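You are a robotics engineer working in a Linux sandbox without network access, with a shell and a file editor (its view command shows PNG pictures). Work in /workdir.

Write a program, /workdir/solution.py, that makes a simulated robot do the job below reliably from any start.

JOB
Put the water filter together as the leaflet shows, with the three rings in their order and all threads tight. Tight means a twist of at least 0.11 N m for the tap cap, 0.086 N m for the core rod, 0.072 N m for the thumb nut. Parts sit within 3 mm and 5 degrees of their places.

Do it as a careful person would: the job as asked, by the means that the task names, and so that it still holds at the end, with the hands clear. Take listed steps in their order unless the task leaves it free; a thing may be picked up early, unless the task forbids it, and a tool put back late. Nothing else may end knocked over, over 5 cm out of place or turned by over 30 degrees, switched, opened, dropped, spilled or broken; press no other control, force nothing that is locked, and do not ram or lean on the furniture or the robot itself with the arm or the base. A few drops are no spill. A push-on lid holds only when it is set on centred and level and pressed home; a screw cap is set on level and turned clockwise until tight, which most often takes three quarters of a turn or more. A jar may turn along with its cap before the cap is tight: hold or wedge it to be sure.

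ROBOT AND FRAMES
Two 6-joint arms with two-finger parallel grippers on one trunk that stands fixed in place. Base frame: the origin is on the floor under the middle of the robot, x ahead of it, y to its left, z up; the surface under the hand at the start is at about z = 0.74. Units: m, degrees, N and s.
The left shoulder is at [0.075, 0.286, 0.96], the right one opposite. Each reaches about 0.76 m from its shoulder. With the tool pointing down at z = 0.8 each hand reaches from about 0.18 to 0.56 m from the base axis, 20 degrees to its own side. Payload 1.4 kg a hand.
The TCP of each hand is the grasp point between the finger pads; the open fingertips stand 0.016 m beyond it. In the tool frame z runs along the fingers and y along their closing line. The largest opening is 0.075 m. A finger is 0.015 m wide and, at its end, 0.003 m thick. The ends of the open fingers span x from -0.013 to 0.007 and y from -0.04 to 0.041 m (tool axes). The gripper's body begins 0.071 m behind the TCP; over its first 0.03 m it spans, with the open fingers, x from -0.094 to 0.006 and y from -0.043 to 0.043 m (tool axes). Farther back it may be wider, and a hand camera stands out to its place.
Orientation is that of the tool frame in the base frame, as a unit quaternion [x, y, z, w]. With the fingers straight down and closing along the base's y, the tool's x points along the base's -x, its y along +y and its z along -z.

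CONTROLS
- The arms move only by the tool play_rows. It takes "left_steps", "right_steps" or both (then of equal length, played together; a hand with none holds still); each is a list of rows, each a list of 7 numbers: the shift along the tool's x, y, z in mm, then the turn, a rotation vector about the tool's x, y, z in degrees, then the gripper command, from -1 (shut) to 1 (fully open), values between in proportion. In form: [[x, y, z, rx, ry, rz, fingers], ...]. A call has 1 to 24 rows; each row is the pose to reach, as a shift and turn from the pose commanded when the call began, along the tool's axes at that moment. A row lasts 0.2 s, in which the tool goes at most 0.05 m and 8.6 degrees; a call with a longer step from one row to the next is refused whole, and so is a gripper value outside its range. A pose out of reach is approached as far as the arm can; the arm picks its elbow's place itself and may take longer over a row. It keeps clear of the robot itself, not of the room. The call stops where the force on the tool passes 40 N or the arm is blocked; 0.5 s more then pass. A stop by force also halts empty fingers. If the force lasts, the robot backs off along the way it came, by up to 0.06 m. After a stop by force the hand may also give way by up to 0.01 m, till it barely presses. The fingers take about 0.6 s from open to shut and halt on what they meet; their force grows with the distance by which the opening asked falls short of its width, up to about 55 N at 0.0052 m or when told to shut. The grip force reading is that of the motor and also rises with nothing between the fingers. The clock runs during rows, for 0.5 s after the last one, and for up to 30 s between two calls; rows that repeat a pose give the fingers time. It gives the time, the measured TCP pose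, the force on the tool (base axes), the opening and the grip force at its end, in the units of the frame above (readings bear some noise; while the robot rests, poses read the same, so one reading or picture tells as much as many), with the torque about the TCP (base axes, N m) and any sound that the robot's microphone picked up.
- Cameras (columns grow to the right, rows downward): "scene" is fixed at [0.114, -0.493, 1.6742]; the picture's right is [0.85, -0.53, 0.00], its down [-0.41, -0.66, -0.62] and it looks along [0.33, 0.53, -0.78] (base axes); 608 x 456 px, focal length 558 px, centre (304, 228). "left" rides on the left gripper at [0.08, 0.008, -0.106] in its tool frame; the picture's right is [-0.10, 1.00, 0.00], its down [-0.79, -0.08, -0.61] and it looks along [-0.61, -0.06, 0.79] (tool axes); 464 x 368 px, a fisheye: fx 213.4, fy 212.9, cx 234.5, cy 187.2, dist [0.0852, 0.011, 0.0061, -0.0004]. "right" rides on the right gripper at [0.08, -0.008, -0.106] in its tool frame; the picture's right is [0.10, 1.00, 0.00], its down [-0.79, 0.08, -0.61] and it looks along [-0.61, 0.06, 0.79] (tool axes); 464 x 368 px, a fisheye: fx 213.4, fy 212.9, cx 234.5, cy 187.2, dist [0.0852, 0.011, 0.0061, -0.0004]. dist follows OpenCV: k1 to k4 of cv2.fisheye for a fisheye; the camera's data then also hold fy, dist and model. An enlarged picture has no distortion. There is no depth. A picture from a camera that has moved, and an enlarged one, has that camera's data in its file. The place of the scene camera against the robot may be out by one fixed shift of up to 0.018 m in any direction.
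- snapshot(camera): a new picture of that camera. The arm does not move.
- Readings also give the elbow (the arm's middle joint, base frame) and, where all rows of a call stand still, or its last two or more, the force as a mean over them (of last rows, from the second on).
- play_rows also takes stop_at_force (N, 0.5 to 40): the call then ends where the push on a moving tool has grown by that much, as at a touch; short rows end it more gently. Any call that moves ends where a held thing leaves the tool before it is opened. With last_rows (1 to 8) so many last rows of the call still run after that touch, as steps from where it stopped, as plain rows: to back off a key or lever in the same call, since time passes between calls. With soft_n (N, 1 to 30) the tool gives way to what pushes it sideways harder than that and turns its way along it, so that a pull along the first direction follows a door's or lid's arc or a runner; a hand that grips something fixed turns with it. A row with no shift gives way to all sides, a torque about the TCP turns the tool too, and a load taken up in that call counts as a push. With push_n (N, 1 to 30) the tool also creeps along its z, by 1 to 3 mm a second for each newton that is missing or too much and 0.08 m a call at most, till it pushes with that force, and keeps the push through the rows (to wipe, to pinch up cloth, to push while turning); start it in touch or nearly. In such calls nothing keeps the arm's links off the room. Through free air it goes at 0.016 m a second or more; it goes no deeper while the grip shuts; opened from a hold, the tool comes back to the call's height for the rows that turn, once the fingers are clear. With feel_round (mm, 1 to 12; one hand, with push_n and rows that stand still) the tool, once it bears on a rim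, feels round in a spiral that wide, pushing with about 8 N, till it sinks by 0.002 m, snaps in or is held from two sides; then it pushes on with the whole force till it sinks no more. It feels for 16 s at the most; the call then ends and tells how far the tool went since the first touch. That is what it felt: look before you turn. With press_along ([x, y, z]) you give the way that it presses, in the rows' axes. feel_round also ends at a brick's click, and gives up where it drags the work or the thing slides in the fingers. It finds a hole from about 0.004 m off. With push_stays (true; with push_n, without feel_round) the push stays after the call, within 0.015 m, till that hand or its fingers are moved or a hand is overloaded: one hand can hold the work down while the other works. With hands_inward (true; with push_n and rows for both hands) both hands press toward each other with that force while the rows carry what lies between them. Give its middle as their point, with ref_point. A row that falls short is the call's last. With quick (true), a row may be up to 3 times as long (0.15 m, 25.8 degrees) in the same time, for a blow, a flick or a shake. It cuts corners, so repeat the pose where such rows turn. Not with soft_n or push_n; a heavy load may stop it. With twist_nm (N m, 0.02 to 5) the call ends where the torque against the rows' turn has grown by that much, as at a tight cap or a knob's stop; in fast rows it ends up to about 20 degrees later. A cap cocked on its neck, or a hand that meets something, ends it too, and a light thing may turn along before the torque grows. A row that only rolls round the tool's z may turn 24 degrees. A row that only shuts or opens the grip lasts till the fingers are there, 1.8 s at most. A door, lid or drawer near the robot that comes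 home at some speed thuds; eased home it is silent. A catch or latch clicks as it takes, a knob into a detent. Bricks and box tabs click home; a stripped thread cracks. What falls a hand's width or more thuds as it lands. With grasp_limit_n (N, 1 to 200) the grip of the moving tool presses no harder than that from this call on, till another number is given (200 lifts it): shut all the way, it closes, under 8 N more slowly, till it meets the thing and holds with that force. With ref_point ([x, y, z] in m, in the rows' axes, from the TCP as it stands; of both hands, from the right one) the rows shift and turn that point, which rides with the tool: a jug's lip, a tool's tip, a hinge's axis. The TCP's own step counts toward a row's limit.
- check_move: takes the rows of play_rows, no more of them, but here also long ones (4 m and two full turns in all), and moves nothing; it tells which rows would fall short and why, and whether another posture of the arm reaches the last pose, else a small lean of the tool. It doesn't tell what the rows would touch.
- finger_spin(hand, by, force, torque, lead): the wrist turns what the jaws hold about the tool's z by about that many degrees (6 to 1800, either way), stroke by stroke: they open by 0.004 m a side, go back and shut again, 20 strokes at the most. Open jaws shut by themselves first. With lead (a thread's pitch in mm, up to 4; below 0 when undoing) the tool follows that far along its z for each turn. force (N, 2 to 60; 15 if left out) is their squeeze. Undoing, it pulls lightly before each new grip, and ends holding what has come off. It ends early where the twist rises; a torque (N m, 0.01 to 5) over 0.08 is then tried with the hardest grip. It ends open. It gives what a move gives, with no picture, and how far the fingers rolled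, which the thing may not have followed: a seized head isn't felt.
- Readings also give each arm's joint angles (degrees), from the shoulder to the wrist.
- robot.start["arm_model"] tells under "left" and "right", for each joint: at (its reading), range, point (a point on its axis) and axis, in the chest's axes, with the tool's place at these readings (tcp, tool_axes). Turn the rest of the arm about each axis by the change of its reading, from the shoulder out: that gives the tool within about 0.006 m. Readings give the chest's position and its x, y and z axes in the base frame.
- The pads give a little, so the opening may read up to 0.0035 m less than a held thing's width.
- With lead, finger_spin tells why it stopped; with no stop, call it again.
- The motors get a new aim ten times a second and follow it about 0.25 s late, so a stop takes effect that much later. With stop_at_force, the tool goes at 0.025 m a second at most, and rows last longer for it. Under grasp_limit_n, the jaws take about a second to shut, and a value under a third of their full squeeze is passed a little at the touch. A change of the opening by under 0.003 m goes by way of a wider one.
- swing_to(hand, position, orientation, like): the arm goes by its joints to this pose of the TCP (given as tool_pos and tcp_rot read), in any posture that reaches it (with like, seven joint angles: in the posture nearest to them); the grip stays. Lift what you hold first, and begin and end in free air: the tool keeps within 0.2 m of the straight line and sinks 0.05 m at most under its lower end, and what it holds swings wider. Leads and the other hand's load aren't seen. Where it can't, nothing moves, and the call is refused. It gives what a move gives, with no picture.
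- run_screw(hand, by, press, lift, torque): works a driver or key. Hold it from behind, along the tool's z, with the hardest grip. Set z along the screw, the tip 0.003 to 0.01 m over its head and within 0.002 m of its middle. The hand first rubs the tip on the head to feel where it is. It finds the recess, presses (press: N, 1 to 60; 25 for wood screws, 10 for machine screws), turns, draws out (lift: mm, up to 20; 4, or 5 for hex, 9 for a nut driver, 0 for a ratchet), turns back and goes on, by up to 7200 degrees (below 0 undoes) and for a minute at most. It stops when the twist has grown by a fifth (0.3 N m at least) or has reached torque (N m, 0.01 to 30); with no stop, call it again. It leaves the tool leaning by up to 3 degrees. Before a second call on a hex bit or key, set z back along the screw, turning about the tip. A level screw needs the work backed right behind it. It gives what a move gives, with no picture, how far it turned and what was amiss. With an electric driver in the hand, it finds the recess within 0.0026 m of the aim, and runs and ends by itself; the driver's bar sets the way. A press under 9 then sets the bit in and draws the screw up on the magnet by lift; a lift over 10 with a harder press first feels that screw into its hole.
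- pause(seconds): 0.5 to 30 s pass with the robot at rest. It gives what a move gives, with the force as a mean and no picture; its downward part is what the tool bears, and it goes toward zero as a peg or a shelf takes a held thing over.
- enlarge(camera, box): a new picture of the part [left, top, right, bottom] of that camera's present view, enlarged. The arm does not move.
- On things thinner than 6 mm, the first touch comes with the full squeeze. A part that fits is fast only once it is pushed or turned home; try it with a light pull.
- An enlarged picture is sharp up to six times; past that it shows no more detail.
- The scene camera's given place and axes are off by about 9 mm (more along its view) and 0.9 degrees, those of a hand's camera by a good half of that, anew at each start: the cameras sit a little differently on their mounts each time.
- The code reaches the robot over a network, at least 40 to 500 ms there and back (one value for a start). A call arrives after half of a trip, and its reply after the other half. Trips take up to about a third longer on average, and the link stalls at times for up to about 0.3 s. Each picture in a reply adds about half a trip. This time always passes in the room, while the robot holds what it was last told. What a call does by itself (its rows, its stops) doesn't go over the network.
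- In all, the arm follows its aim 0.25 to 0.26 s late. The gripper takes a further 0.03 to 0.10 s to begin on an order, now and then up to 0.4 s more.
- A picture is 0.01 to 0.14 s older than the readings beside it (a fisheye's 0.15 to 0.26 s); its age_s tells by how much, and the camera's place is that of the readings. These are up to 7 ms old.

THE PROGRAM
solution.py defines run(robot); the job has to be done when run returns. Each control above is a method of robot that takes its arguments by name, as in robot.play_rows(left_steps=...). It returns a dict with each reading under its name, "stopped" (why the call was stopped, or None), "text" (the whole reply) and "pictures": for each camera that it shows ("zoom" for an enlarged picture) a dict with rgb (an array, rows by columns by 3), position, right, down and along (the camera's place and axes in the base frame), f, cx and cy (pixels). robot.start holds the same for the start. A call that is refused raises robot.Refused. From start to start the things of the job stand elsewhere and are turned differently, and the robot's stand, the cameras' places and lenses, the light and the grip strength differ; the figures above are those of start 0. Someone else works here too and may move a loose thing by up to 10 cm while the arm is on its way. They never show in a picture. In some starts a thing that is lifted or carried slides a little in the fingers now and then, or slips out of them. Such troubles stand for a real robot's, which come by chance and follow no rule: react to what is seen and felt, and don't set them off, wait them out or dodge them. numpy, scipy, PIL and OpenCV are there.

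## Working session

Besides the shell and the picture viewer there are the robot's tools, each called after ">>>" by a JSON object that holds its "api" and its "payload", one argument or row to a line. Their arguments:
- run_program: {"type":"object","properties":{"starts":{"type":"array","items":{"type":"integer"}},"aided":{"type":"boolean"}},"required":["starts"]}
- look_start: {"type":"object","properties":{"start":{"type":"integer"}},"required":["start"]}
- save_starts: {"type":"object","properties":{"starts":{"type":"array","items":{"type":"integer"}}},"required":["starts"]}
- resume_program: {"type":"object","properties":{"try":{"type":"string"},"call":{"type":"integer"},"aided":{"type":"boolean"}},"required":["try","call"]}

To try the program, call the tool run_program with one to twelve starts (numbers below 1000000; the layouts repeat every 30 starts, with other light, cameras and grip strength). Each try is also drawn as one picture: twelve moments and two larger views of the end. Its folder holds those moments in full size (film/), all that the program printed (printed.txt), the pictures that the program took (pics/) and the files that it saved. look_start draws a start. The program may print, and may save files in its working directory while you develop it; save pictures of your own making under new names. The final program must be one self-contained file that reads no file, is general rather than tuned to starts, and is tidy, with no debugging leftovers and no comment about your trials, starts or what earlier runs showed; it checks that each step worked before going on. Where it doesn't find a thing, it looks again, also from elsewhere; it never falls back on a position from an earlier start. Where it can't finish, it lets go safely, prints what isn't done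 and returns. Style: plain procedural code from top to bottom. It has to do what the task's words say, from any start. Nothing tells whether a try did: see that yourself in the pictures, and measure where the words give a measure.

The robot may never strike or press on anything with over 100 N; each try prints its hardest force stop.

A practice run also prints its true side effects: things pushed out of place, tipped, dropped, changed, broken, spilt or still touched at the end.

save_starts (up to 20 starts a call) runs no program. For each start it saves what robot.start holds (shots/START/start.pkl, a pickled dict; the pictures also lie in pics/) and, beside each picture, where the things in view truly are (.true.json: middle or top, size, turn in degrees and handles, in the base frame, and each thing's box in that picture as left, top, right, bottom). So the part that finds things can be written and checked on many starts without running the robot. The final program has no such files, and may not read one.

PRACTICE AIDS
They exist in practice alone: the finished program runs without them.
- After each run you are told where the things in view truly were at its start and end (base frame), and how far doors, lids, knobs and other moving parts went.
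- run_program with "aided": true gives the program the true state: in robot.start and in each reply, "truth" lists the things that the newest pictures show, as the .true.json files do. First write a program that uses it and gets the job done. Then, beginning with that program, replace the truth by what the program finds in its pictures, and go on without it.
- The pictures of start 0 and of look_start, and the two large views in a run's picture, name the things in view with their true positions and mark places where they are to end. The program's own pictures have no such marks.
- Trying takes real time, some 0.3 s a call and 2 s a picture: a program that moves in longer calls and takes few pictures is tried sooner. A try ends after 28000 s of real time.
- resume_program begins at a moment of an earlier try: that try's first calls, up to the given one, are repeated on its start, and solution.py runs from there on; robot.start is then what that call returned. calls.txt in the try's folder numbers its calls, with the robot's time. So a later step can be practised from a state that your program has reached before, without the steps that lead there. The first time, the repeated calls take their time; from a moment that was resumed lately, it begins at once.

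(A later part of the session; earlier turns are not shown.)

View /workdir/tmp/m.png

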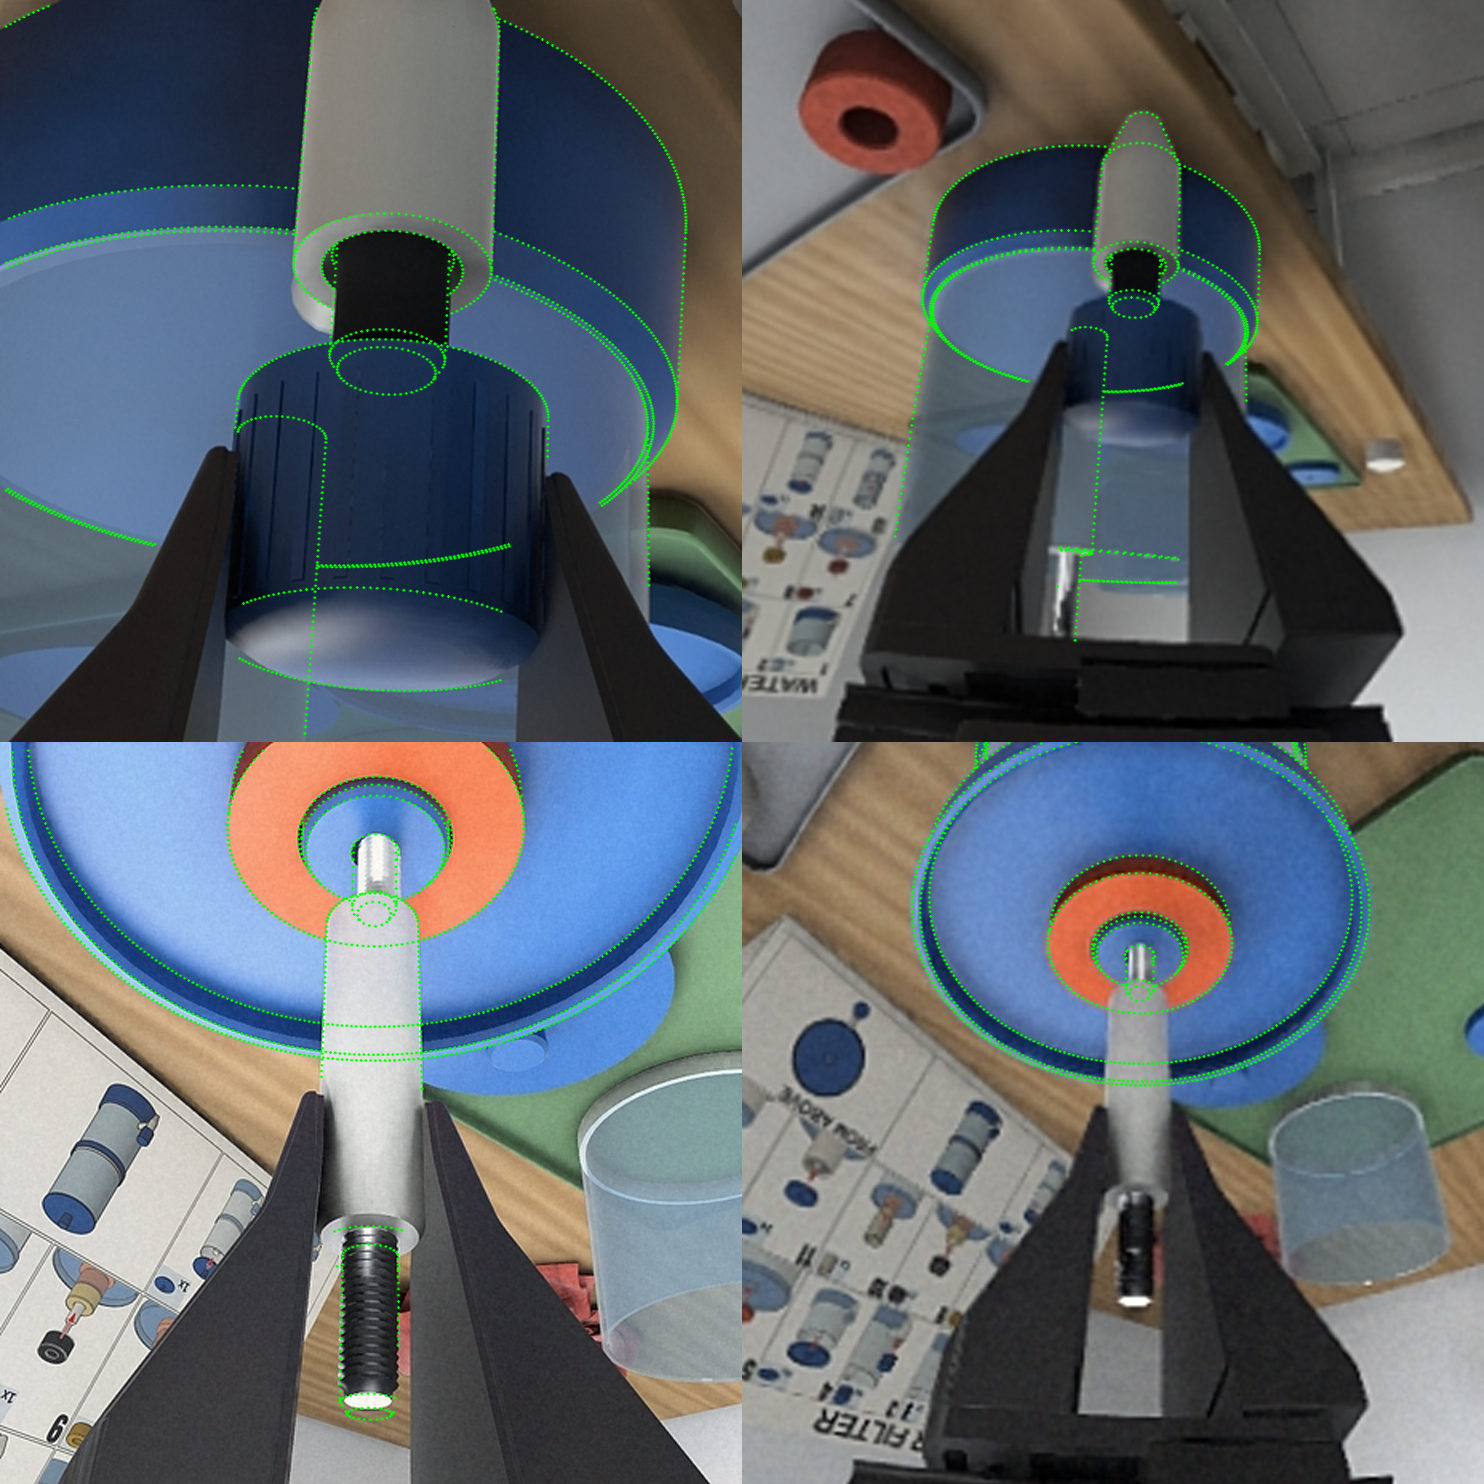

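```bash
cd /workdir && wc -l prog/* && cat prog/10_head* prog/20_geometry*
```

```text
   73 prog/10_head.py
  129 prog/20_geometry.py
  222 prog/30_vision.py
  249 prog/40_find.py
  258 prog/50_motion.py
   57 prog/60_survey.py
  252 prog/70_handle.py
  141 prog/80_fit.py
   43 prog/90_dev.py
 1424 total
"""Put the water filter together.

Lengths are in mm and angles in degrees; a pose is a 4 x 4 matrix. Every part is round, so it is found by laying
the edges of its half section over the hand cameras' pictures. The same sightings calibrate the two arms.
"""
import cv2
import numpy as np
from scipy.spatial.transform import Rotation

X, Y, Z = np.eye(3)
HANDS = ("left", "right")
TABLE = 740.0

# Half sections as (radius, height) above the part's underside.
RING = [(8.7, 0.5), (22, 0.5), (22, 18.5), (21, 20), (9.6, 20), (8.7, 18.5), (8.7, 0.5)]
SECTION = {
    "tank": [(0, 0), (72, 0), (70, 35), (66, 39), (8, 39), (8, 129), (4, 129), (4, 165.4), (3, 167), (0, 167)],
    "tank wall": [(65, 39), (65, 135), (62.5, 135)],
    "tap": [(0, 22), (4.8, 22), (10.5, 39), (10.5, 70), (7.5, 70), (6.5, 68.5), (6.5, 45), (0, 45)],
    "plunger": [(0, 0), (4.5, 0), (6, 2.5), (6, 34.5), (5.1, 36), (0, 36)],
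    "cap": [(0, 0), (16, 0), (16, 24.7), (0, 27)],
    "deck": [(4.5, 0), (60, 0), (61, 6), (69.5, 6), (69.5, 18), (67.1, 18), (66, 10), (14, 10), (14, 20.4),
             (13, 22), (4.5, 22), (4.5, 0)],
    "gasket": [(14.6, 0), (28, 0), (28, 9), (14.6, 9), (14.6, 0)],
    "rod": [(0, 0), (8, 0), (8, 62), (4, 63), (4, 84.4), (3, 86), (0, 86)],
    "red ring": RING, "yellow ring": RING, "black ring": RING,
    "sleeve": [(22.8, 1.5), (28, 0), (28, 65), (23.7, 65), (22.8, 63.5), (22.8, 1.5)],
    "plate": [(5.4, 0), (28, 0), (28, 9), (5.4, 9), (5.4, 0)],
    "nut": [(0, 0), (15, 0), (15, 17.8), (0, 20)],
    "upper tank": [(62, 0), (64.5, 0), (65, 12), (62, 12), (62, 0)],
    "upper wall": [(65, 12), (65, 118), (62.6, 118)],
    "lid": [(0, 0), (60, 0), (61, 6), (67, 6), (67, 10), (11, 15), (13, 35), (11, 37), (0, 37)],
}
CLEAR = ("tank wall", "upper wall")
# Parts that are spotted by their upright sides, as darker or lighter than what lies beside them.
SLIM = {"plunger": -1, "rod": 1}
TAP = np.array([107.7, 0, 0])
PIECES = {"tank": [("tank wall", 0 * X), ("tap", TAP)], "upper tank": [("upper wall", 0 * X)]}

# In the leaflet's order. rims: circles (radius, height) by which the part is spotted; tips: height of the
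# fingertips on it; width: what they close on; seat: height of its underside in the finished filter; meets: the
# heights of its underside at which it has to find its way over or into something.
PART = {
    "tank": dict(colour="blue", rims=[(70, 35), (65, 135)], tips=110, width=16, seat=0, meets=[]),
    "plunger": dict(colour="black", rims=[(6, 5), (6, 18), (6, 32)], tips=26, width=12, seat=46, meets=[70]),
    "cap": dict(colour="blue", rims=[(16, 1), (16, 25)], tips=9, width=32, seat=64, meets=[82]),
    "deck": dict(colour="blue", rims=[(69.5, 18)], tips=13.5, width=28, seat=129, meets=[167]),
    "gasket": dict(colour="orange", rims=[(28, 9)], tips=3, width=56, seat=139, meets=[167, 151]),
    "rod": dict(colour="white", rims=[(8, 42), (8, 58), (3.5, 85)], tips=44, width=16, seat=151, meets=[167]),
    "red ring": dict(colour="red", rims=[(22, 19)], tips=6, width=44, seat=148, meets=[237, 214]),
    "yellow ring": dict(colour="yellow", rims=[(22, 19)], tips=6, width=44, seat=168, meets=[237, 214]),
    "black ring": dict(colour="black", rims=[(22, 19)], tips=6, width=44, seat=188, meets=[237, 214]),
    "sleeve": dict(colour="white", rims=[(28, 65)], tips=46, width=56, seat=148, meets=[237, 208]),
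    "plate": dict(colour="blue", rims=[(28, 9)], tips=3, width=56, seat=213, meets=[237]),
    "nut": dict(colour="white", rims=[(15, 18)], tips=4.5, width=30, seat=222, meets=[237]),
    "upper tank": dict(colour=None, rims=[(64, 12), (64, 118)], tips=100, width=2.5, seat=139, meets=[245, 147]),
    "lid": dict(colour="blue", rims=[(67, 10)], tips=20, width=25, seat=251, meets=[257]),
}

# The threads: the twist that is tight (N m), the pitch, and the turn from the first touch to the stop.
THREAD = {"cap": (0.11, 2.0, 730), "rod": (0.086, 1.25, 730), "nut": (0.072, 1.25, 730)}

# Ranges of hue, saturation and value.
COLOUR = {
    "blue": [(203, 232), (0.33, 1), (0.1, 1)], "red": [(-5, 12), (0.42, 1), (0.2, 1)],
    "orange": [(11, 21), (0.55, 1), (0.25, 1)], "yellow": [(39, 58), (0.48, 1), (0.25, 1)],
    "black": [(0, 360), (0, 0.4), (0, 0.42)], "white": [(0, 360), (0, 0.2), (0.45, 1)],
    "wood": [(20, 42), (0.24, 0.56), (0.2, 1)], None: [(0, 360), (0, 1), (0, 1)],
}

# Where the right hand looks at the table from: x, y, height, yaw and pitch. It rests at the last one.
VIEWPOINTS = [(330, -120, 270, 50, 5), (480, -170, 270, 0, 25), (330, -230, 250, -30, 0),
              (510, -420, 240, 25, 22), (270, -420, 270, 30, 5)]

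# Joint limits, the lag that friction leaves in each joint, and the play between each motor and its link.
LOWEST = np.array([-140, -85, 20, -87, -87, -117])
HIGHEST = np.array([140, 117, 172, 87, 87, 117])
LAG = np.array([0.28, 0.55, 0.5, 0.35, 0.33, 0.3])
PLAY = np.array([0.15, 0.05, 0.04, 0.05, 0.08, 0.07])
# Stiffness of the joints, from N m a radian to N mm a square degree.
STIFFNESS = np.array([80, 80, 80, 40, 10, 10]) * 1000 * np.radians(1) ** 2
# The upper front edge (x, z) of the platform that the arms stand on.
PLATFORM = np.array([162, 855])

# The middle of the fingers' ends, and a finger's outline from its front root round the tip to its back (tool frame).
TIP = np.array([1.0, 0, 16])
FINGER = np.array([[13, 22, -60], [9, 6.3, -16.7], [6.9, 1.7, 13.6], [4.7, 0, 16], [-8.5, 0, 14.8], [-45, 0.9, -33]])
WIDE_OPEN = 75.0

# The stretch of table within the arms' reach, as its two corners.
FIELD = np.array([[150, -720], [800, 720]])

# The sides from which a part may be taken, and how far the fingers may lean outward.
YAWS = np.arange(-180, 180, 10)
PITCHES = np.array([-15, -5, 5, 13, 21, 28, 35, 41, 46])
TANK_WEIGHT = 5.5

# What is known while the job runs.
job, arms, things = {}, {}, {}


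# ---------------------------------------------------------------- geometry

def unit(v):
    return v / (np.linalg.norm(v, axis=-1, keepdims=True) + 1e-12)


def pose(R=np.eye(3), p=0 * X):
    T = np.zeros(np.broadcast_shapes(np.shape(R)[:-2], np.shape(p)[:-1]) + (4, 4))
    T[..., :3, :3], T[..., :3, 3], T[..., 3, 3] = R, p, 1
    return T


def shift(p):
    return pose(p=p)


def turn(v):
    """The turn by a rotation vector, or by each of many."""
    R = Rotation.from_rotvec(np.radians(np.reshape(v, (-1, 3)))).as_matrix()
    return pose(R.reshape(np.shape(v) + (3,)))


def about(axis, angle):
    return turn(np.multiply.outer(angle, axis))


def turn_of(T):
    v = Rotation.from_matrix(T[..., :3, :3].reshape(-1, 3, 3)).as_rotvec()
    return np.degrees(v).reshape(T.shape[:-2] + (3,))


def place(T):
    return T[..., :3, 3].copy()


def inverse(T):
    return np.linalg.inv(T)


def apply(T, points):
    return points @ T[:3, :3].T + T[:3, 3]


def heading(v):
    return np.degrees(np.arctan2(v[..., 1], v[..., 0]))


def lean(T):
    return np.degrees(np.arccos(np.clip(T[2, 2], -1, 1)))


def links(q):
    """Poses of the elbow, the wrist and the tool in the arm's own frame."""
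    q = np.moveaxis(q, -1, 0)
    elbow = about(Z, q[0]) @ shift(20 * X) @ about(Y, q[1]) @ shift(264 * Z)
    wrist = elbow @ about(Y, q[2] - 90) @ shift([245, 0, 60])
    hand = wrist @ about(Y, q[3]) @ shift(74 * X) @ about(Z, q[4]) @ about(X, q[5])
    return elbow, wrist, hand @ shift([166.3, 0, -44]) @ about(Y, 90)


def solve_arm(T):
    """Joint angles for a tool pose in the arm's own frame; out of reach they lie beyond the limits."""
    w = place(T @ shift([-44, 0, -166.3]))
    swing = heading(w)
    T = about(Z, -swing) @ T @ about(Y, -90)
    pitch = np.arctan2(-T[..., 2, 0], T[..., 0, 0])
    side = np.degrees(np.arcsin(np.clip(T[..., 1, 0], -1, 1)))
    rest = about(Z, -side) @ about(Y, -np.degrees(pitch)) @ T
    out, up = np.hypot(w[..., 0], w[..., 1]) - 20 - 74 * np.cos(pitch), w[..., 2] + 74 * np.sin(pitch)
    upper, fore = 264, np.hypot(245, 60)
    bend = np.arccos(np.clip((out ** 2 + up ** 2 - upper ** 2 - fore ** 2) / (2 * upper * fore), -1, 1))
    shoulder = np.degrees(np.arctan2(out, up) - np.arctan2(fore * np.sin(bend), upper + fore * np.cos(bend)))
    elbow = np.degrees(bend + np.arctan2(60, 245))
    roll = np.degrees(np.arctan2(rest[..., 2, 1], rest[..., 1, 1]))
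    return np.stack([swing, shoulder, elbow, np.degrees(pitch) - shoulder - elbow + 90, side, roll], -1)


def joint_room(q):
    return np.minimum(q - LOWEST, HIGHEST - q).min(-1)


def arm_base(hand, error):
    """An arm's error is the shift and turn of its base, six joint offsets and the turn of its camera."""
    return arms[hand]["base"] @ shift(error[..., :3]) @ turn(error[..., 3:6])


def tool_at(hand, q=None, error=None):
    """Where the tool truly is at these joint angles (by default the present ones)."""
    q = arms[hand]["links"] if q is None else q
    error = arms[hand]["error"] if error is None else error
    return arm_base(hand, error) @ links(q + error[..., 6:12])[2]


def camera_at(hand, q=None, error=None):
    error = arms[hand]["error"] if error is None else error
    return tool_at(hand, q, error) @ shift(TIP) @ turn(error[..., 12:]) @ shift(-TIP) @ arms[hand]["mount"]


def joints_for(hand, T):
    error = arms[hand]["error"]
    return solve_arm(inverse(arm_base(hand, error)) @ T) - error[6:12]
```

```bash
cd /workdir && cat prog/30_vision* prog/40_find*
```

```text
# ---------------------------------------------------------------- pictures and models

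def as_view(picture):
    axes = Rotation.from_matrix(np.array([picture["right"], picture["down"], picture["along"]]).T).as_matrix()
    return {"rgb": np.ascontiguousarray(picture["rgb"]), "pose": pose(axes, 1000 * np.array(picture["position"])),
            "f": np.array([picture["f"], picture.get("fy", picture["f"])]),
            "c": np.array([picture["cx"], picture["cy"]]) - 0.5,
            "dist": picture["dist"] if picture.get("model") == "fisheye" else None,
            "mask": np.zeros(picture["rgb"].shape[:2], np.uint8)}


def project(view, points):
    v = (points - view["pose"][:3, 3]) @ view["pose"][:3, :3]
    if view["dist"] is None:
        return v[..., :2] / np.maximum(v[..., 2:], 1) * view["f"] + view["c"]
    side = np.hypot(v[..., 0], v[..., 1]) + 1e-9
    angle = np.arctan2(side, v[..., 2])
    bent = np.where(angle < 1.5, angle * np.polyval([*view["dist"][::-1], 1], angle ** 2), 3)
    return v[..., :2] * (bent / side)[..., None] * view["f"] + view["c"]


def sample(image, uv):
    flat = np.asarray(uv, np.float32).reshape(len(uv), -1, 2)
    out = cv2.remap(image, flat, None, cv2.INTER_LINEAR, borderMode=cv2.BORDER_REPLICATE)
    return out.reshape(uv.shape[:-1] + image.shape[2:])


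def shown(view, uv):
    """Which pixels lie in the picture and are not behind the hand."""
    inside = np.all((uv > 3) & (uv < np.array(view["mask"].shape[::-1]) - 4), axis=-1)
    return inside & (sample(view["mask"], uv) == 0)


def model_of(name):
    """A model is a list of round pieces with their offsets, or else an array of edge points and their tangents."""
    model = [(name, 0 * X)] + PIECES.get(name, [])
    for part in job["fitted"] if name == "tank" else ():
        model += [(piece, at + seat_of(part)) for piece, at in model_of(part)]
    return model


def seat_of(name):
    """Where a part belongs, in the tank's frame."""
    return TAP * (name in ("plunger", "cap")) + PART[name]["seat"] * Z


def corners(model, count=8):
    around = about(Z, np.arange(count) * 360 / count)[:, :3, 0]
    return np.vstack([at + r * around + z * Z for name, at in model for r, z in SECTION[name]])


def extent(model):
    """Middle and radius of a ball around the model."""
    points = model[0] if isinstance(model, np.ndarray) else corners(model)
    middle = (points.min(0) + points.max(0)) / 2
    return middle, np.linalg.norm(points - middle, axis=1).max()


def hidden(model, points, eye):
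    """Which points the model's opaque pieces hide from the eye, all in the model's frame."""
    out = np.zeros(len(points), bool)
    rays = unit(eye - points)
    for name, at in model:
        s = np.array(SECTION[name], float)
        off = np.cross(points - at - s[:, 1].max() / 2 * Z, rays)
        near = ~out & (np.linalg.norm(off, axis=1) < np.hypot(s[:, 0].max(), s[:, 1].max() / 2))
        if name in CLEAR or not near.any():
            continue
        r0, z0, dr, dz = s[:-1, 0], s[:-1, 1], np.diff(s[:, 0]), np.diff(s[:, 1])
        x, d, flat = points[near] - at, rays[near], dz == 0
        xx, xd, dd = ((a[:, :2] * b[:, :2]).sum(1)[:, None] for a, b in ((x, x), (x, d), (d, d)))
        with np.errstate(all="ignore"):
            t = (z0[flat] - x[:, 2:]) / d[:, 2:]
            along = (np.sqrt(xx + 2 * t * xd + t * t * dd) - r0[flat]) / dr[flat]
            hit = ((t > 0.15) & (along > 0) & (along < 1)).any(1)
            k = dr[~flat] / dz[~flat]
            r = r0[~flat] + k * (x[:, 2:] - z0[~flat])
            a, b, c = dd - (k * d[:, 2:]) ** 2, xd - r * k * d[:, 2:], xx - r * r
            root = np.sqrt(b * b - a * c)
            for t in ((-b - root) / a, (-b + root) / a):
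                along = (x[:, 2:] + t * d[:, 2:] - z0[~flat]) / dz[~flat]
                hit |= ((t > 0.15) & (along >= 0) & (along <= 1)).any(1)
        out[near] = hit
    return out


def covered(view, points, covers):
    """Which points lie behind other things, given as (model, pose)."""
    out = np.zeros(len(points), bool)
    for model, T in covers:
        out |= hidden(model, apply(inverse(T), points), apply(inverse(T), place(view["pose"])))
    return out


def outline(model, eye, angle):
    """Points and tangents of the edges that the eye sees, that many radians apart."""
    if isinstance(model, np.ndarray):
        return model
    points, tangents = [], []
    for name, at in model:
        s, e = SECTION[name], eye - at
        step = angle * np.linalg.norm(e - s[-2][1] * Z)
        for r, z in dict.fromkeys(s):
            if r > 0:
                a = np.linspace(0, 2 * np.pi, max(8, int(2 * np.pi * r / step)), endpoint=False)
                points.append(np.c_[r * np.cos(a), r * np.sin(a), 0 * a + z] + at)
                tangents.append(np.c_[-np.sin(a), np.cos(a), 0 * a])
        for (r0, z0), (r1, z1) in zip(s, s[1:]):
            graze = (r0 + (r1 - r0) * (e[2] - z0) / max(z1 - z0, 1e-6)) / (np.hypot(e[0], e[1]) + 1e-9)
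            for side in (-1, 1) if z1 - z0 > step and abs(graze) < 1 else ():
                a = np.arctan2(e[1], e[0]) + side * np.arccos(graze)
                low, high = (np.array([r * np.cos(a), r * np.sin(a), z]) for r, z in ((r0, z0), (r1, z1)))
                n = max(1, int(np.linalg.norm(np.cross(high - low, unit(e - low))) / step))
                points.append(np.linspace(low, high, 2 * n + 1)[1::2] + at)
                tangents.append(np.tile(unit(high - low), (n, 1)))
    points, tangents = np.vstack(points), np.vstack(tangents)
    seen = ~hidden(model, points, eye)
    return points[seen], tangents[seen]


def model_edges(view, model, T, covers=(), spacing=5.0):
    """The model's visible edge points, with their pixels and their normals in the picture."""
    points, tangents = outline(model, apply(inverse(T), place(view["pose"])), spacing / view["f"][0])
    uv = project(view, apply(T, points))
    normals = unit(project(view, apply(T, points + 0.05 * tangents)) - uv)[:, ::-1] * [1, -1]
    keep = shown(view, uv) & ~covered(view, apply(T, points), covers) if len(uv) else []
    return points[keep], uv[keep], normals[keep]


def edges_near(view, uv, normals, reach):
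    """Offsets and strengths of the picture's edges along each normal."""
    if "soft" not in view:
        view["soft"] = cv2.GaussianBlur(view["rgb"].astype(np.float32), (0, 0), 0.8)
    offsets = np.arange(-reach - 2, reach + 3.0)
    line = uv[:, None] + offsets[:, None] * normals[:, None]
    side = (normals[:, ::-1] * [1, -1])[:, None]
    colour = sum(sample(view["soft"], line + k * side) for k in (-1.5, 0, 1.5)) / 3
    slope = np.linalg.norm(colour[:, 2:] - colour[:, :-2], axis=2) / 2
    a, b, c = slope[:, :-2], slope[:, 1:-1], slope[:, 2:]
    peak = (b > a) & (b >= c) & (b > 1.5) & (b > 0.3 * cv2.dilate(slope, np.ones((1, 9)))[:, 1:-1])
    where = offsets[2:-2] + np.where(peak, 0.5 * (a - c) / np.minimum(a - 2 * b + c, -1e-6), 0)
    return where, np.where(peak, b * b / (b * b + 36), 0)


def fit(views, model, T, loose, widths=(5, 3, 2, 1.2, 0.8), covers=()):
    """The pose at which the model's edges lie on those of the pictures, the share that do, and its covariance.

    loose tells how well the pose was known: in mm, in degrees of lean and in degrees about the model's axis."""
    start, axis = T, np.outer(T[:3, 2], T[:3, 2])
    known = np.eye(6) / loose[0] ** 2
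    known[3:, 3:] = (np.eye(3) - axis) / loose[1] ** 2 + axis / loose[2] ** 2
    for width in widths:
        found = []
        for view in views:
            points, uv, normals = model_edges(view, model, T, covers, 6 if view["dist"] is None else 2.5)
            if len(points) > 5:
                found.append((view, points, uv, normals, *edges_near(view, uv, normals, int(3 * width + 2))))
        if not found:
            return T, 0.0, inverse(known)
        for _ in range(3):
            H, b, hits = known.copy(), known @ np.r_[place(start) - place(T), turn_of(start @ inverse(T))], []
            for view, points, uv, normals, where, strength in found:
                world = apply(T, points)
                along = (project(view, world + 0.01 * np.eye(4, 3)[:, None]) * normals).sum(2)
                slope = 100 * (along[:3] - along[3]).T
                J = np.c_[slope, np.radians(np.cross(world - place(T), slope))]
                miss = where - (along[3] - (uv * normals).sum(1))[:, None]
                like = strength * np.exp(-0.5 * (miss / width) ** 2)
                total = like.sum(1)
                weight = total / (total + 0.25) / (width + 0.5) ** 2
                H += J.T @ (J * weight[:, None])
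                b += J.T @ (weight * (like * miss).sum(1) / (total + 1e-9))
                hits.append(like.max(1))
            step = np.linalg.solve(H, b)
            T = pose((turn(step[3:]) @ T)[:3, :3], place(T) + step[:3])
    return T, np.concatenate(hits).mean(), inverse(H)


def edge_field(rgb, valid):
    """Edge strength and direction as two images, such that edges along a given line give a positive sum."""
    soft = cv2.GaussianBlur(rgb.astype(np.float32), (0, 0), 0.8)
    gx, gy = (cv2.Sobel(soft, cv2.CV_32F, a, 1 - a) / 8 for a in (1, 0))
    xx, yy, xy = (np.einsum("ijk,ijk->ij", a, b) for a, b in ((gx, gx), (gy, gy), (gx, gy)))
    gain = valid / (xx + yy + 30 + 0.5 * cv2.dilate(xx + yy, np.ones((3, 3))))
    return [cv2.GaussianBlur((g * gain).astype(np.float32), (0, 0), 1.0) for g in (xx - yy, 2 * xy)]


def edge_match(field, uv, normals):
    """For each pixel, how well edges at these offsets from it and with these normals agree with the field."""
    half, score = int(np.abs(uv).max()) + 1, 0
    for image, share in zip(field, (normals[:, 0] ** 2 - normals[:, 1] ** 2, 2 * normals[:, 0] * normals[:, 1])):
        stamp = np.zeros((2 * half + 1, 2 * half + 1), np.float32)
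        np.add.at(stamp, tuple(np.rint(uv + half).astype(int).T[::-1]), share / len(uv))
        score = score + cv2.filter2D(image, -1, stamp, borderType=cv2.BORDER_CONSTANT)
    return score


def search(view, model, T, reach, depths=(0,), covers=()):
    """The pose, within reach across the line of sight, at which the model's outline matches best."""
    middle, radius = extent(model)
    eye, half = place(view["pose"]), 1.15 * radius + reach
    sight = apply(T, middle) - eye
    far, size = np.linalg.norm(sight), int(min(300, 90 * half / radius))
    across = unit(np.cross(view["pose"][:3, 1], sight))
    f, c = size / 2 / half * far, size // 2
    aimed = {"pose": pose(np.c_[across, np.cross(sight / far, across), sight / far], eye), "f": np.array([f, f]),
             "c": c, "dist": None, "mask": np.zeros((size, size), np.uint8)}
    u, v = np.meshgrid((np.arange(size) - c) / f, (np.arange(size) - c) / f)
    uv = project(view, apply(aimed["pose"], far * np.dstack([u, v, np.ones_like(u)])))
    smooth = cv2.GaussianBlur(view["rgb"], (0, 0), max(0.3, 0.4 * view["f"][0] / f))
    field, best = edge_field(sample(smooth, uv), shown(view, uv)), (0, T)
    for depth in depths:
        moved = shift(depth * sight / far) @ T
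        _, uv, normals = model_edges(aimed, model, moved, covers, 1.5)
        if len(uv):
            score = edge_match(field, uv - c, normals) * (np.hypot(u, v) * far <= reach)
            k = score.argmax()
            if score.flat[k] > best[0]:
                best = score.flat[k], shift(aimed["pose"][:3, :2] @ [u.flat[k], v.flat[k]] * (far + depth)) @ moved
    return best[1]


# ---------------------------------------------------------------- finding things

def likeness(rgb, ranges):
    hsv = cv2.cvtColor(rgb.astype(np.float32) / 255, cv2.COLOR_RGB2HSV)
    out = 1
    for k, ((low, high), soft) in enumerate(zip(ranges, (5, 0.1, 0.12))):
        off = np.abs((hsv[..., k] - (low + high) / 2 + 180) % 360 - 180) - (high - low) / 2
        out = out * np.clip(1 - off / soft, 0, 1)
    return out


def colour_share(view, name, T, covers=()):
    """How much of the part's visible surface has its colour, and how many square pixels of it are in view."""
    s, around = np.array(SECTION[name], float), about(Z, np.arange(0, 360, 15))[:, :3, 0]
    points, areas = [], []
    for (r0, z0), (r1, z1) in zip(s, s[1:]):
        for r, z in np.linspace((r0, z0), (r1, z1), 7)[1::2]:
            points.append(r * around + z * Z)
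            areas.append(((z1 - z0) * around - (r1 - r0) * Z) * r * np.radians(15) / 3)
    points, eye = np.vstack(points), apply(inverse(T), place(view["pose"]))
    size = (np.vstack(areas) * unit(eye - points)).sum(1) * view["f"][0] ** 2 / ((eye - points) ** 2).sum(1)
    uv = project(view, apply(T, points))
    size = np.maximum(size, 0) * shown(view, uv) * ~covered(view, apply(T, points), [(model_of(name), T), *covers])
    like = likeness(sample(view["rgb"], uv[None]), COLOUR[PART[name]["colour"]])[0]
    return like @ size / (size.sum() + 1e-9), size.sum()


def table_grid(cell):
    x, y = np.meshgrid(*(np.arange(low, high, cell, np.float32) for low, high in FIELD.T))
    return np.dstack([x, y, 0 * x + TABLE + 2])


def rim_match(view, grid, name, r, z):
    """For each cell of the grid, how well the picture shows this rim of the part standing there, and if it could."""
    cell, uv = grid[0, 1, 0] - grid[0, 0, 0], project(view, grid + z * Z)
    rgb, valid = sample(view["rgb"], uv), shown(view, uv)
    field = edge_field(rgb, valid)
    if name in SLIM:
        n = unit(np.cross(grid - place(view["pose"]), Z))[..., :2]
        upright = np.maximum(field[0] * (n[..., 0] ** 2 - n[..., 1] ** 2) + 2 * field[1] * n[..., 0] * n[..., 1], 0)
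        cells, blue = (grid - grid[0, 0])[..., :2] / cell, cv2.blur(rgb[..., 2] * np.float32(SLIM[name]), (3, 3))
        beside = np.maximum(*(sample(blue, cells + side * n * (r + 5) / cell) for side in (-1, 1)))
        edges = np.sqrt(np.multiply(*(sample(upright, cells + side * n * r / cell) for side in (-1, 1))))
        edges *= np.clip((blue - beside + 5) / 25, 0, 1)
    else:
        ring = about(Z, np.arange(0, 360, 3))[:, :2, 0]
        edges = edge_match(field, ring * r / cell, ring)
    tint = likeness(rgb, COLOUR[PART[name]["colour"]]) if z < 70 else 1
    away = np.hypot(*np.mgrid[-int(r / cell):int(r / cell) + 1, -int(r / cell):int(r / cell) + 1]) * cell
    band = ((away < r - 1) & (away > r - 7)).astype(np.float32)
    return np.maximum(edges * cv2.filter2D((tint * valid).astype(np.float32), -1, band / band.sum()), 0), valid


def spots(views, name, count):
    """The places on the table where the part's rims and colour show best in all the pictures together."""
    rims = PART[name]["rims"]
    grid = table_grid(max(2.0, rims[0][0] ** 0.5 / 2))
    total, seen = np.zeros((2,) + grid.shape[:2])
    for view in views:
        coarse = grid[::8, ::8]
        rows, columns = np.nonzero(shown(view, project(view, coarse))
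                                   & (np.linalg.norm(coarse - place(view["pose"]), axis=2) < 600))
        if len(rows) > 8:
            cut = np.s_[8 * rows.min():8 * rows.max() + 8, 8 * columns.min():8 * columns.max() + 8]
            scores, valid = zip(*(rim_match(view, grid[cut], name, r, z) for r, z in rims))
            weight = np.all(valid, 0) * (400 / np.linalg.norm(grid[cut] - place(view["pose"]), axis=2)) ** 2
            total[cut] += weight * np.prod(np.add(scores, 0.01), 0) ** (0.5 / len(rims))
            seen[cut] += weight
    score, found = total / (seen + 0.5), []
    for _ in range(count):
        best = grid.reshape(-1, 3)[score.argmax()]
        found.append(shift(best))
        score[np.linalg.norm(grid - best, axis=2) < rims[0][0] + 10] = 0
    return found


def tap_way(views, T):
    """The tank's pose, turned so that its tap lies where the pictures show it."""
    angles, score = np.arange(0, 360, 2), 0
    points, tangents = outline([("tap", TAP)], TAP + 1000 * Z, 0.003)
    for view in views:
        poses = shift(place(T)) @ about(Z, angles)
        uv, ahead = (project(view, np.array([apply(P, p) for P in poses])) for p in (points, points + tangents))
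        t = unit(ahead - uv)
        straight, slanted = (sample(f, uv) for f in edge_field(view["rgb"], view["mask"] == 0))
        edges = straight * (t[..., 1] ** 2 - t[..., 0] ** 2) - 2 * slanted * t[..., 0] * t[..., 1]
        pipe = project(view, np.array([apply(P, np.linspace(75 * X, TAP, 8) + 55 * Z) for P in poses]))
        white = likeness(sample(view["rgb"], pipe), COLOUR["white"]).mean(1)
        score = score + (edges * shown(view, uv)).mean(1) * white
    return shift(place(T)) @ about(Z, angles[np.argmax(score)])


def candidates(views, name, loose, count):
    """Poses at which the part may stand, the likeliest first, each with how well it fits."""
    found = []
    for T in spots(views, name, count):
        T, score, _ = fit(views, model_of(name), tap_way(views, T) if name == "tank" else T, loose, (1.5, 1, 0.7))
        share, size = np.array([colour_share(view, name, T) for view in views]).T
        found.append((score * (share @ size) / (size.sum() + 5), T))
        if found[-1][0] > 0.45:
            break
    return sorted(found, key=lambda c: -c[0])


def note_sighting(view, name, T, cov):
    """Keep a sighting of a part that stands on the table, for the calibration."""
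    thing = things.setdefault(name, {"pose": T, "state": "loose"})
    if thing.get("mark") is None:
        thing["mark"] = len(job["marks"])
        job["marks"].append(np.r_[place(T)[:2], TABLE if name == "tank" else TABLE + 2])
        job["levels"].append((job["marks"][-1][2], 0.3 if name == "tank" else 2.0))
    sight = place(T) - place(view["pose"])
    cov = cov[:5, :5] + np.diag([2e-6 * sight @ sight] * 3 + [0.2] * 2)
    cov[:3, :3] += 5e-5 * np.outer(sight, sight)
    job["sightings"].append({"hand": view["hand"], "q": view["q"], "mark": thing["mark"],
                             "seen": inverse(view["pose"]) @ T, "weight": inverse(np.linalg.cholesky(cov))})


def calibrate(scales=(4, 3)):
    """Find the arms' errors and the parts' places that agree best with all sightings; stray ones count little."""
    usual = np.r_[0, 0, 0, 0, -1, np.zeros(10)]
    spread = np.r_[12, 6, 5, 0.4, 0.6, 0.2, 0.5, 0.8, 0.8, 2, 2, 3, 0.4, 0.4, 0.3]
    levels = np.array(job["levels"])
    x = np.r_[arms["left"]["error"], arms["right"]["error"], np.ravel(job["marks"])]
    known = np.r_[spread, spread, np.c_[np.full((len(levels), 2), 300), levels[:, 1]].ravel()] ** -2.0
    prior = np.r_[usual, usual, np.c_[np.array(job["marks"])[:, :2], levels[:, 0]].ravel()]
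    for scale in scales:
        H, b = np.diag(known), known * (prior - x)
        for first, hand in zip((0, 15), HANDS):
            own = [s for s in job["sightings"] if s["hand"] == hand]
            if not own:
                continue
            q, mark, seen, weight = (np.array([s[key] for s in own]) for key in ("q", "mark", "seen", "weight"))
            T = camera_at(hand, q, (x[first:first + 15] + 1e-3 * np.eye(16, 15))[:, None]) @ seen
            columns = 30 + 3 * mark[:, None] + np.arange(3)
            miss = np.einsum("nij,knj->nik", weight, np.dstack([place(T) - x[columns], turn_to_upright(T)]))
            J = np.zeros((len(own), 5, len(x)))
            J[..., first:first + 15] = 1e3 * (miss[..., :15] - miss[..., 15:])
            np.put_along_axis(J, columns[:, None].repeat(5, 1), -weight[..., :3], 2)
            trust = (1 + (miss[..., 15] ** 2).sum(1) / scale ** 2)[:, None] ** -0.5
            J = (J * trust[..., None]).reshape(-1, len(x))
            H, b = H + J.T @ J, b - J.T @ (miss[..., 15] * trust).ravel()
        x = x + np.linalg.solve(H, b)
    arms["left"]["error"], arms["right"]["error"], job["marks"] = x[:15], x[15:30], list(x[30:].reshape(-1, 3))
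    for thing in things.values():
        if thing.get("mark") is not None:
            thing["pose"] = shift(job["marks"][thing["mark"]]) @ about(Z, heading(thing["pose"][:3, 0]))


def turn_to_upright(T):
    """How far the pose leans, as turns about x and y."""
    return np.degrees(np.cross(Z, T[..., :3, 2])[..., :2])


def forget_sightings():
    job.update(sightings=[], marks=[], levels=[])
    things.clear()


def others(*names):
    """Models and poses of all things but these and those in a hand."""
    return [(model_of(name), thing["pose"]) for name, thing in things.items()
            if name not in names and thing["state"] != "held"]


def note_all(views):
    """Sight every loose part in each picture, and calibrate the arms by that."""
    for view in views:
        for name, thing in things.items():
            if thing["state"] == "loose" and lean(thing["pose"]) < 10:
                T, score, cov = fit([view], model_of(name), thing["pose"], (15, 5, 3), (2, 1.2, 0.7), others(name))
                share, size = colour_share(view, name, T, others(name))
                if score * share > 0.25 and size > 25:
                    note_sighting(view, name, T, cov)
    calibrate((10, 5, 3))
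    for view in views:
        view["pose"] = camera_at(view["hand"], view["q"])


def assign(views, names):
    """Give each of these parts its best place in the pictures, and no place to two parts."""
    found = [(score, name, T) for name in names for score, T in candidates(views, name, (2, 0.3, 3), 16 if name in SLIM else 5)]
    for score, name, T in sorted(found, key=lambda c: -c[0]):
        taken = any(np.linalg.norm((place(T) - place(thing["pose"]))[:2]) < radius(name) + radius(other) - 5
                    for other, thing in things.items() if thing["state"] != "held")
        log("   candidate", name, round(score, 2), place(T), "taken" * taken, "had" * (name in things)) if score > 0.2 and not taken else 0  #DEV
        if name not in things and score > 0.3 and not taken:
            things[name] = {"pose": shift(place(T)) @ about(Z, heading(T[:3, 0])), "state": "loose"}


def radius(name):
    return max(r for r, _ in SECTION[name])


def map_table(views):
    """Calibrate the arms roughly by the most striking parts, then find all parts and calibrate by them."""
    forget_sightings()
    for name in ("deck", "gasket", "red ring", "yellow ring", "black ring", "plate", "cap", "sleeve", "lid", "tank"):
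        found = [(view, *candidates([view], name, (15, 3, 3), 3)[0]) for view in views]
        found = [(view, T) for view, score, T in found if score > 0.3]
        for view, T in found:
            if sum(np.linalg.norm(place(T) - place(other)) < 70 for _, other in found) > len(found) / 2:
                note_sighting(view, name, *fit([view], model_of(name), T, (15, 5, 3), (0.7,))[::2])
    if len(things) < 4:
        raise RuntimeError("the parts are not in sight")
    calibrate((100, 50, 25, 12, 6, 4, 3))
    for view in views:
        view["pose"] = camera_at(view["hand"], view["q"])
    forget_sightings()
    assign(views, PART)
    note_all(views)


def map_ground(views):
    """For each cell of the table, how far it is from where bare table ends; below zero on a tray or the like."""
    grid, votes, seen = table_grid(4), 0, 0
    for view in views:
        uv = project(view, grid)
        blocked = np.zeros_like(view["mask"])
        for model, T in others():
            fill_hull(blocked, project(view, apply(T, corners(model, 16))))
        weight = shown(view, uv) & (sample(cv2.dilate(blocked, np.ones((5, 5))), uv) == 0)
        weight = weight * (400 / np.linalg.norm(grid - place(view["pose"]), axis=2)) ** 2
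        votes, seen = votes + weight * likeness(sample(view["rgb"], uv), COLOUR["wood"]), seen + weight
    votes, seen = (a + 1e-3 * cv2.GaussianBlur(a, (0, 0), 8) for a in (votes, seen))
    bare = cv2.medianBlur((votes > 0.5 * seen).astype(np.uint8), 5)
    job["ground"] = 4 * (cv2.distanceTransform(bare, cv2.DIST_L2, 5) - cv2.distanceTransform(1 - bare, cv2.DIST_L2, 5))


def ground(points):
    return sample(job["ground"], (points[..., :2] - FIELD[0]) / 4)


def fill_hull(image, uv):
    cv2.fillConvexPoly(image, cv2.convexHull(np.clip(uv, -3000, 3000).astype(np.int32)), 1)


def hand_mask(view, gap):
    """The pixels that the hand's own fingers and body cover."""
    mask, own = np.zeros_like(view["mask"]), dict(view, pose=arms[view["hand"]]["mount"])
    root, knee, end, front, back, far = FINGER
    pads = [[knee, knee * [1, 0, 1], end, front, back, far], [root, root * [1, 0, 1], knee, knee * [1, 0, 1], far, [-94, 0, -62]]]
    solids = [(np.array(pad) + gap / 2 * Y) * [1, side, 1] for pad in pads for side in (-1, 1)]
    solids.append(np.array([[x, y, z] for x in (-94, 8) for y in (-48, 48) for z in (-70, -170)]))
    for solid in solids:
        fill_hull(mask, project(own, (solid[:, None] + solid).reshape(-1, 3) / 2))
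    return cv2.dilate(mask, np.ones((3, 3)), iterations=int(view["f"][0] / 130) + 1)
```

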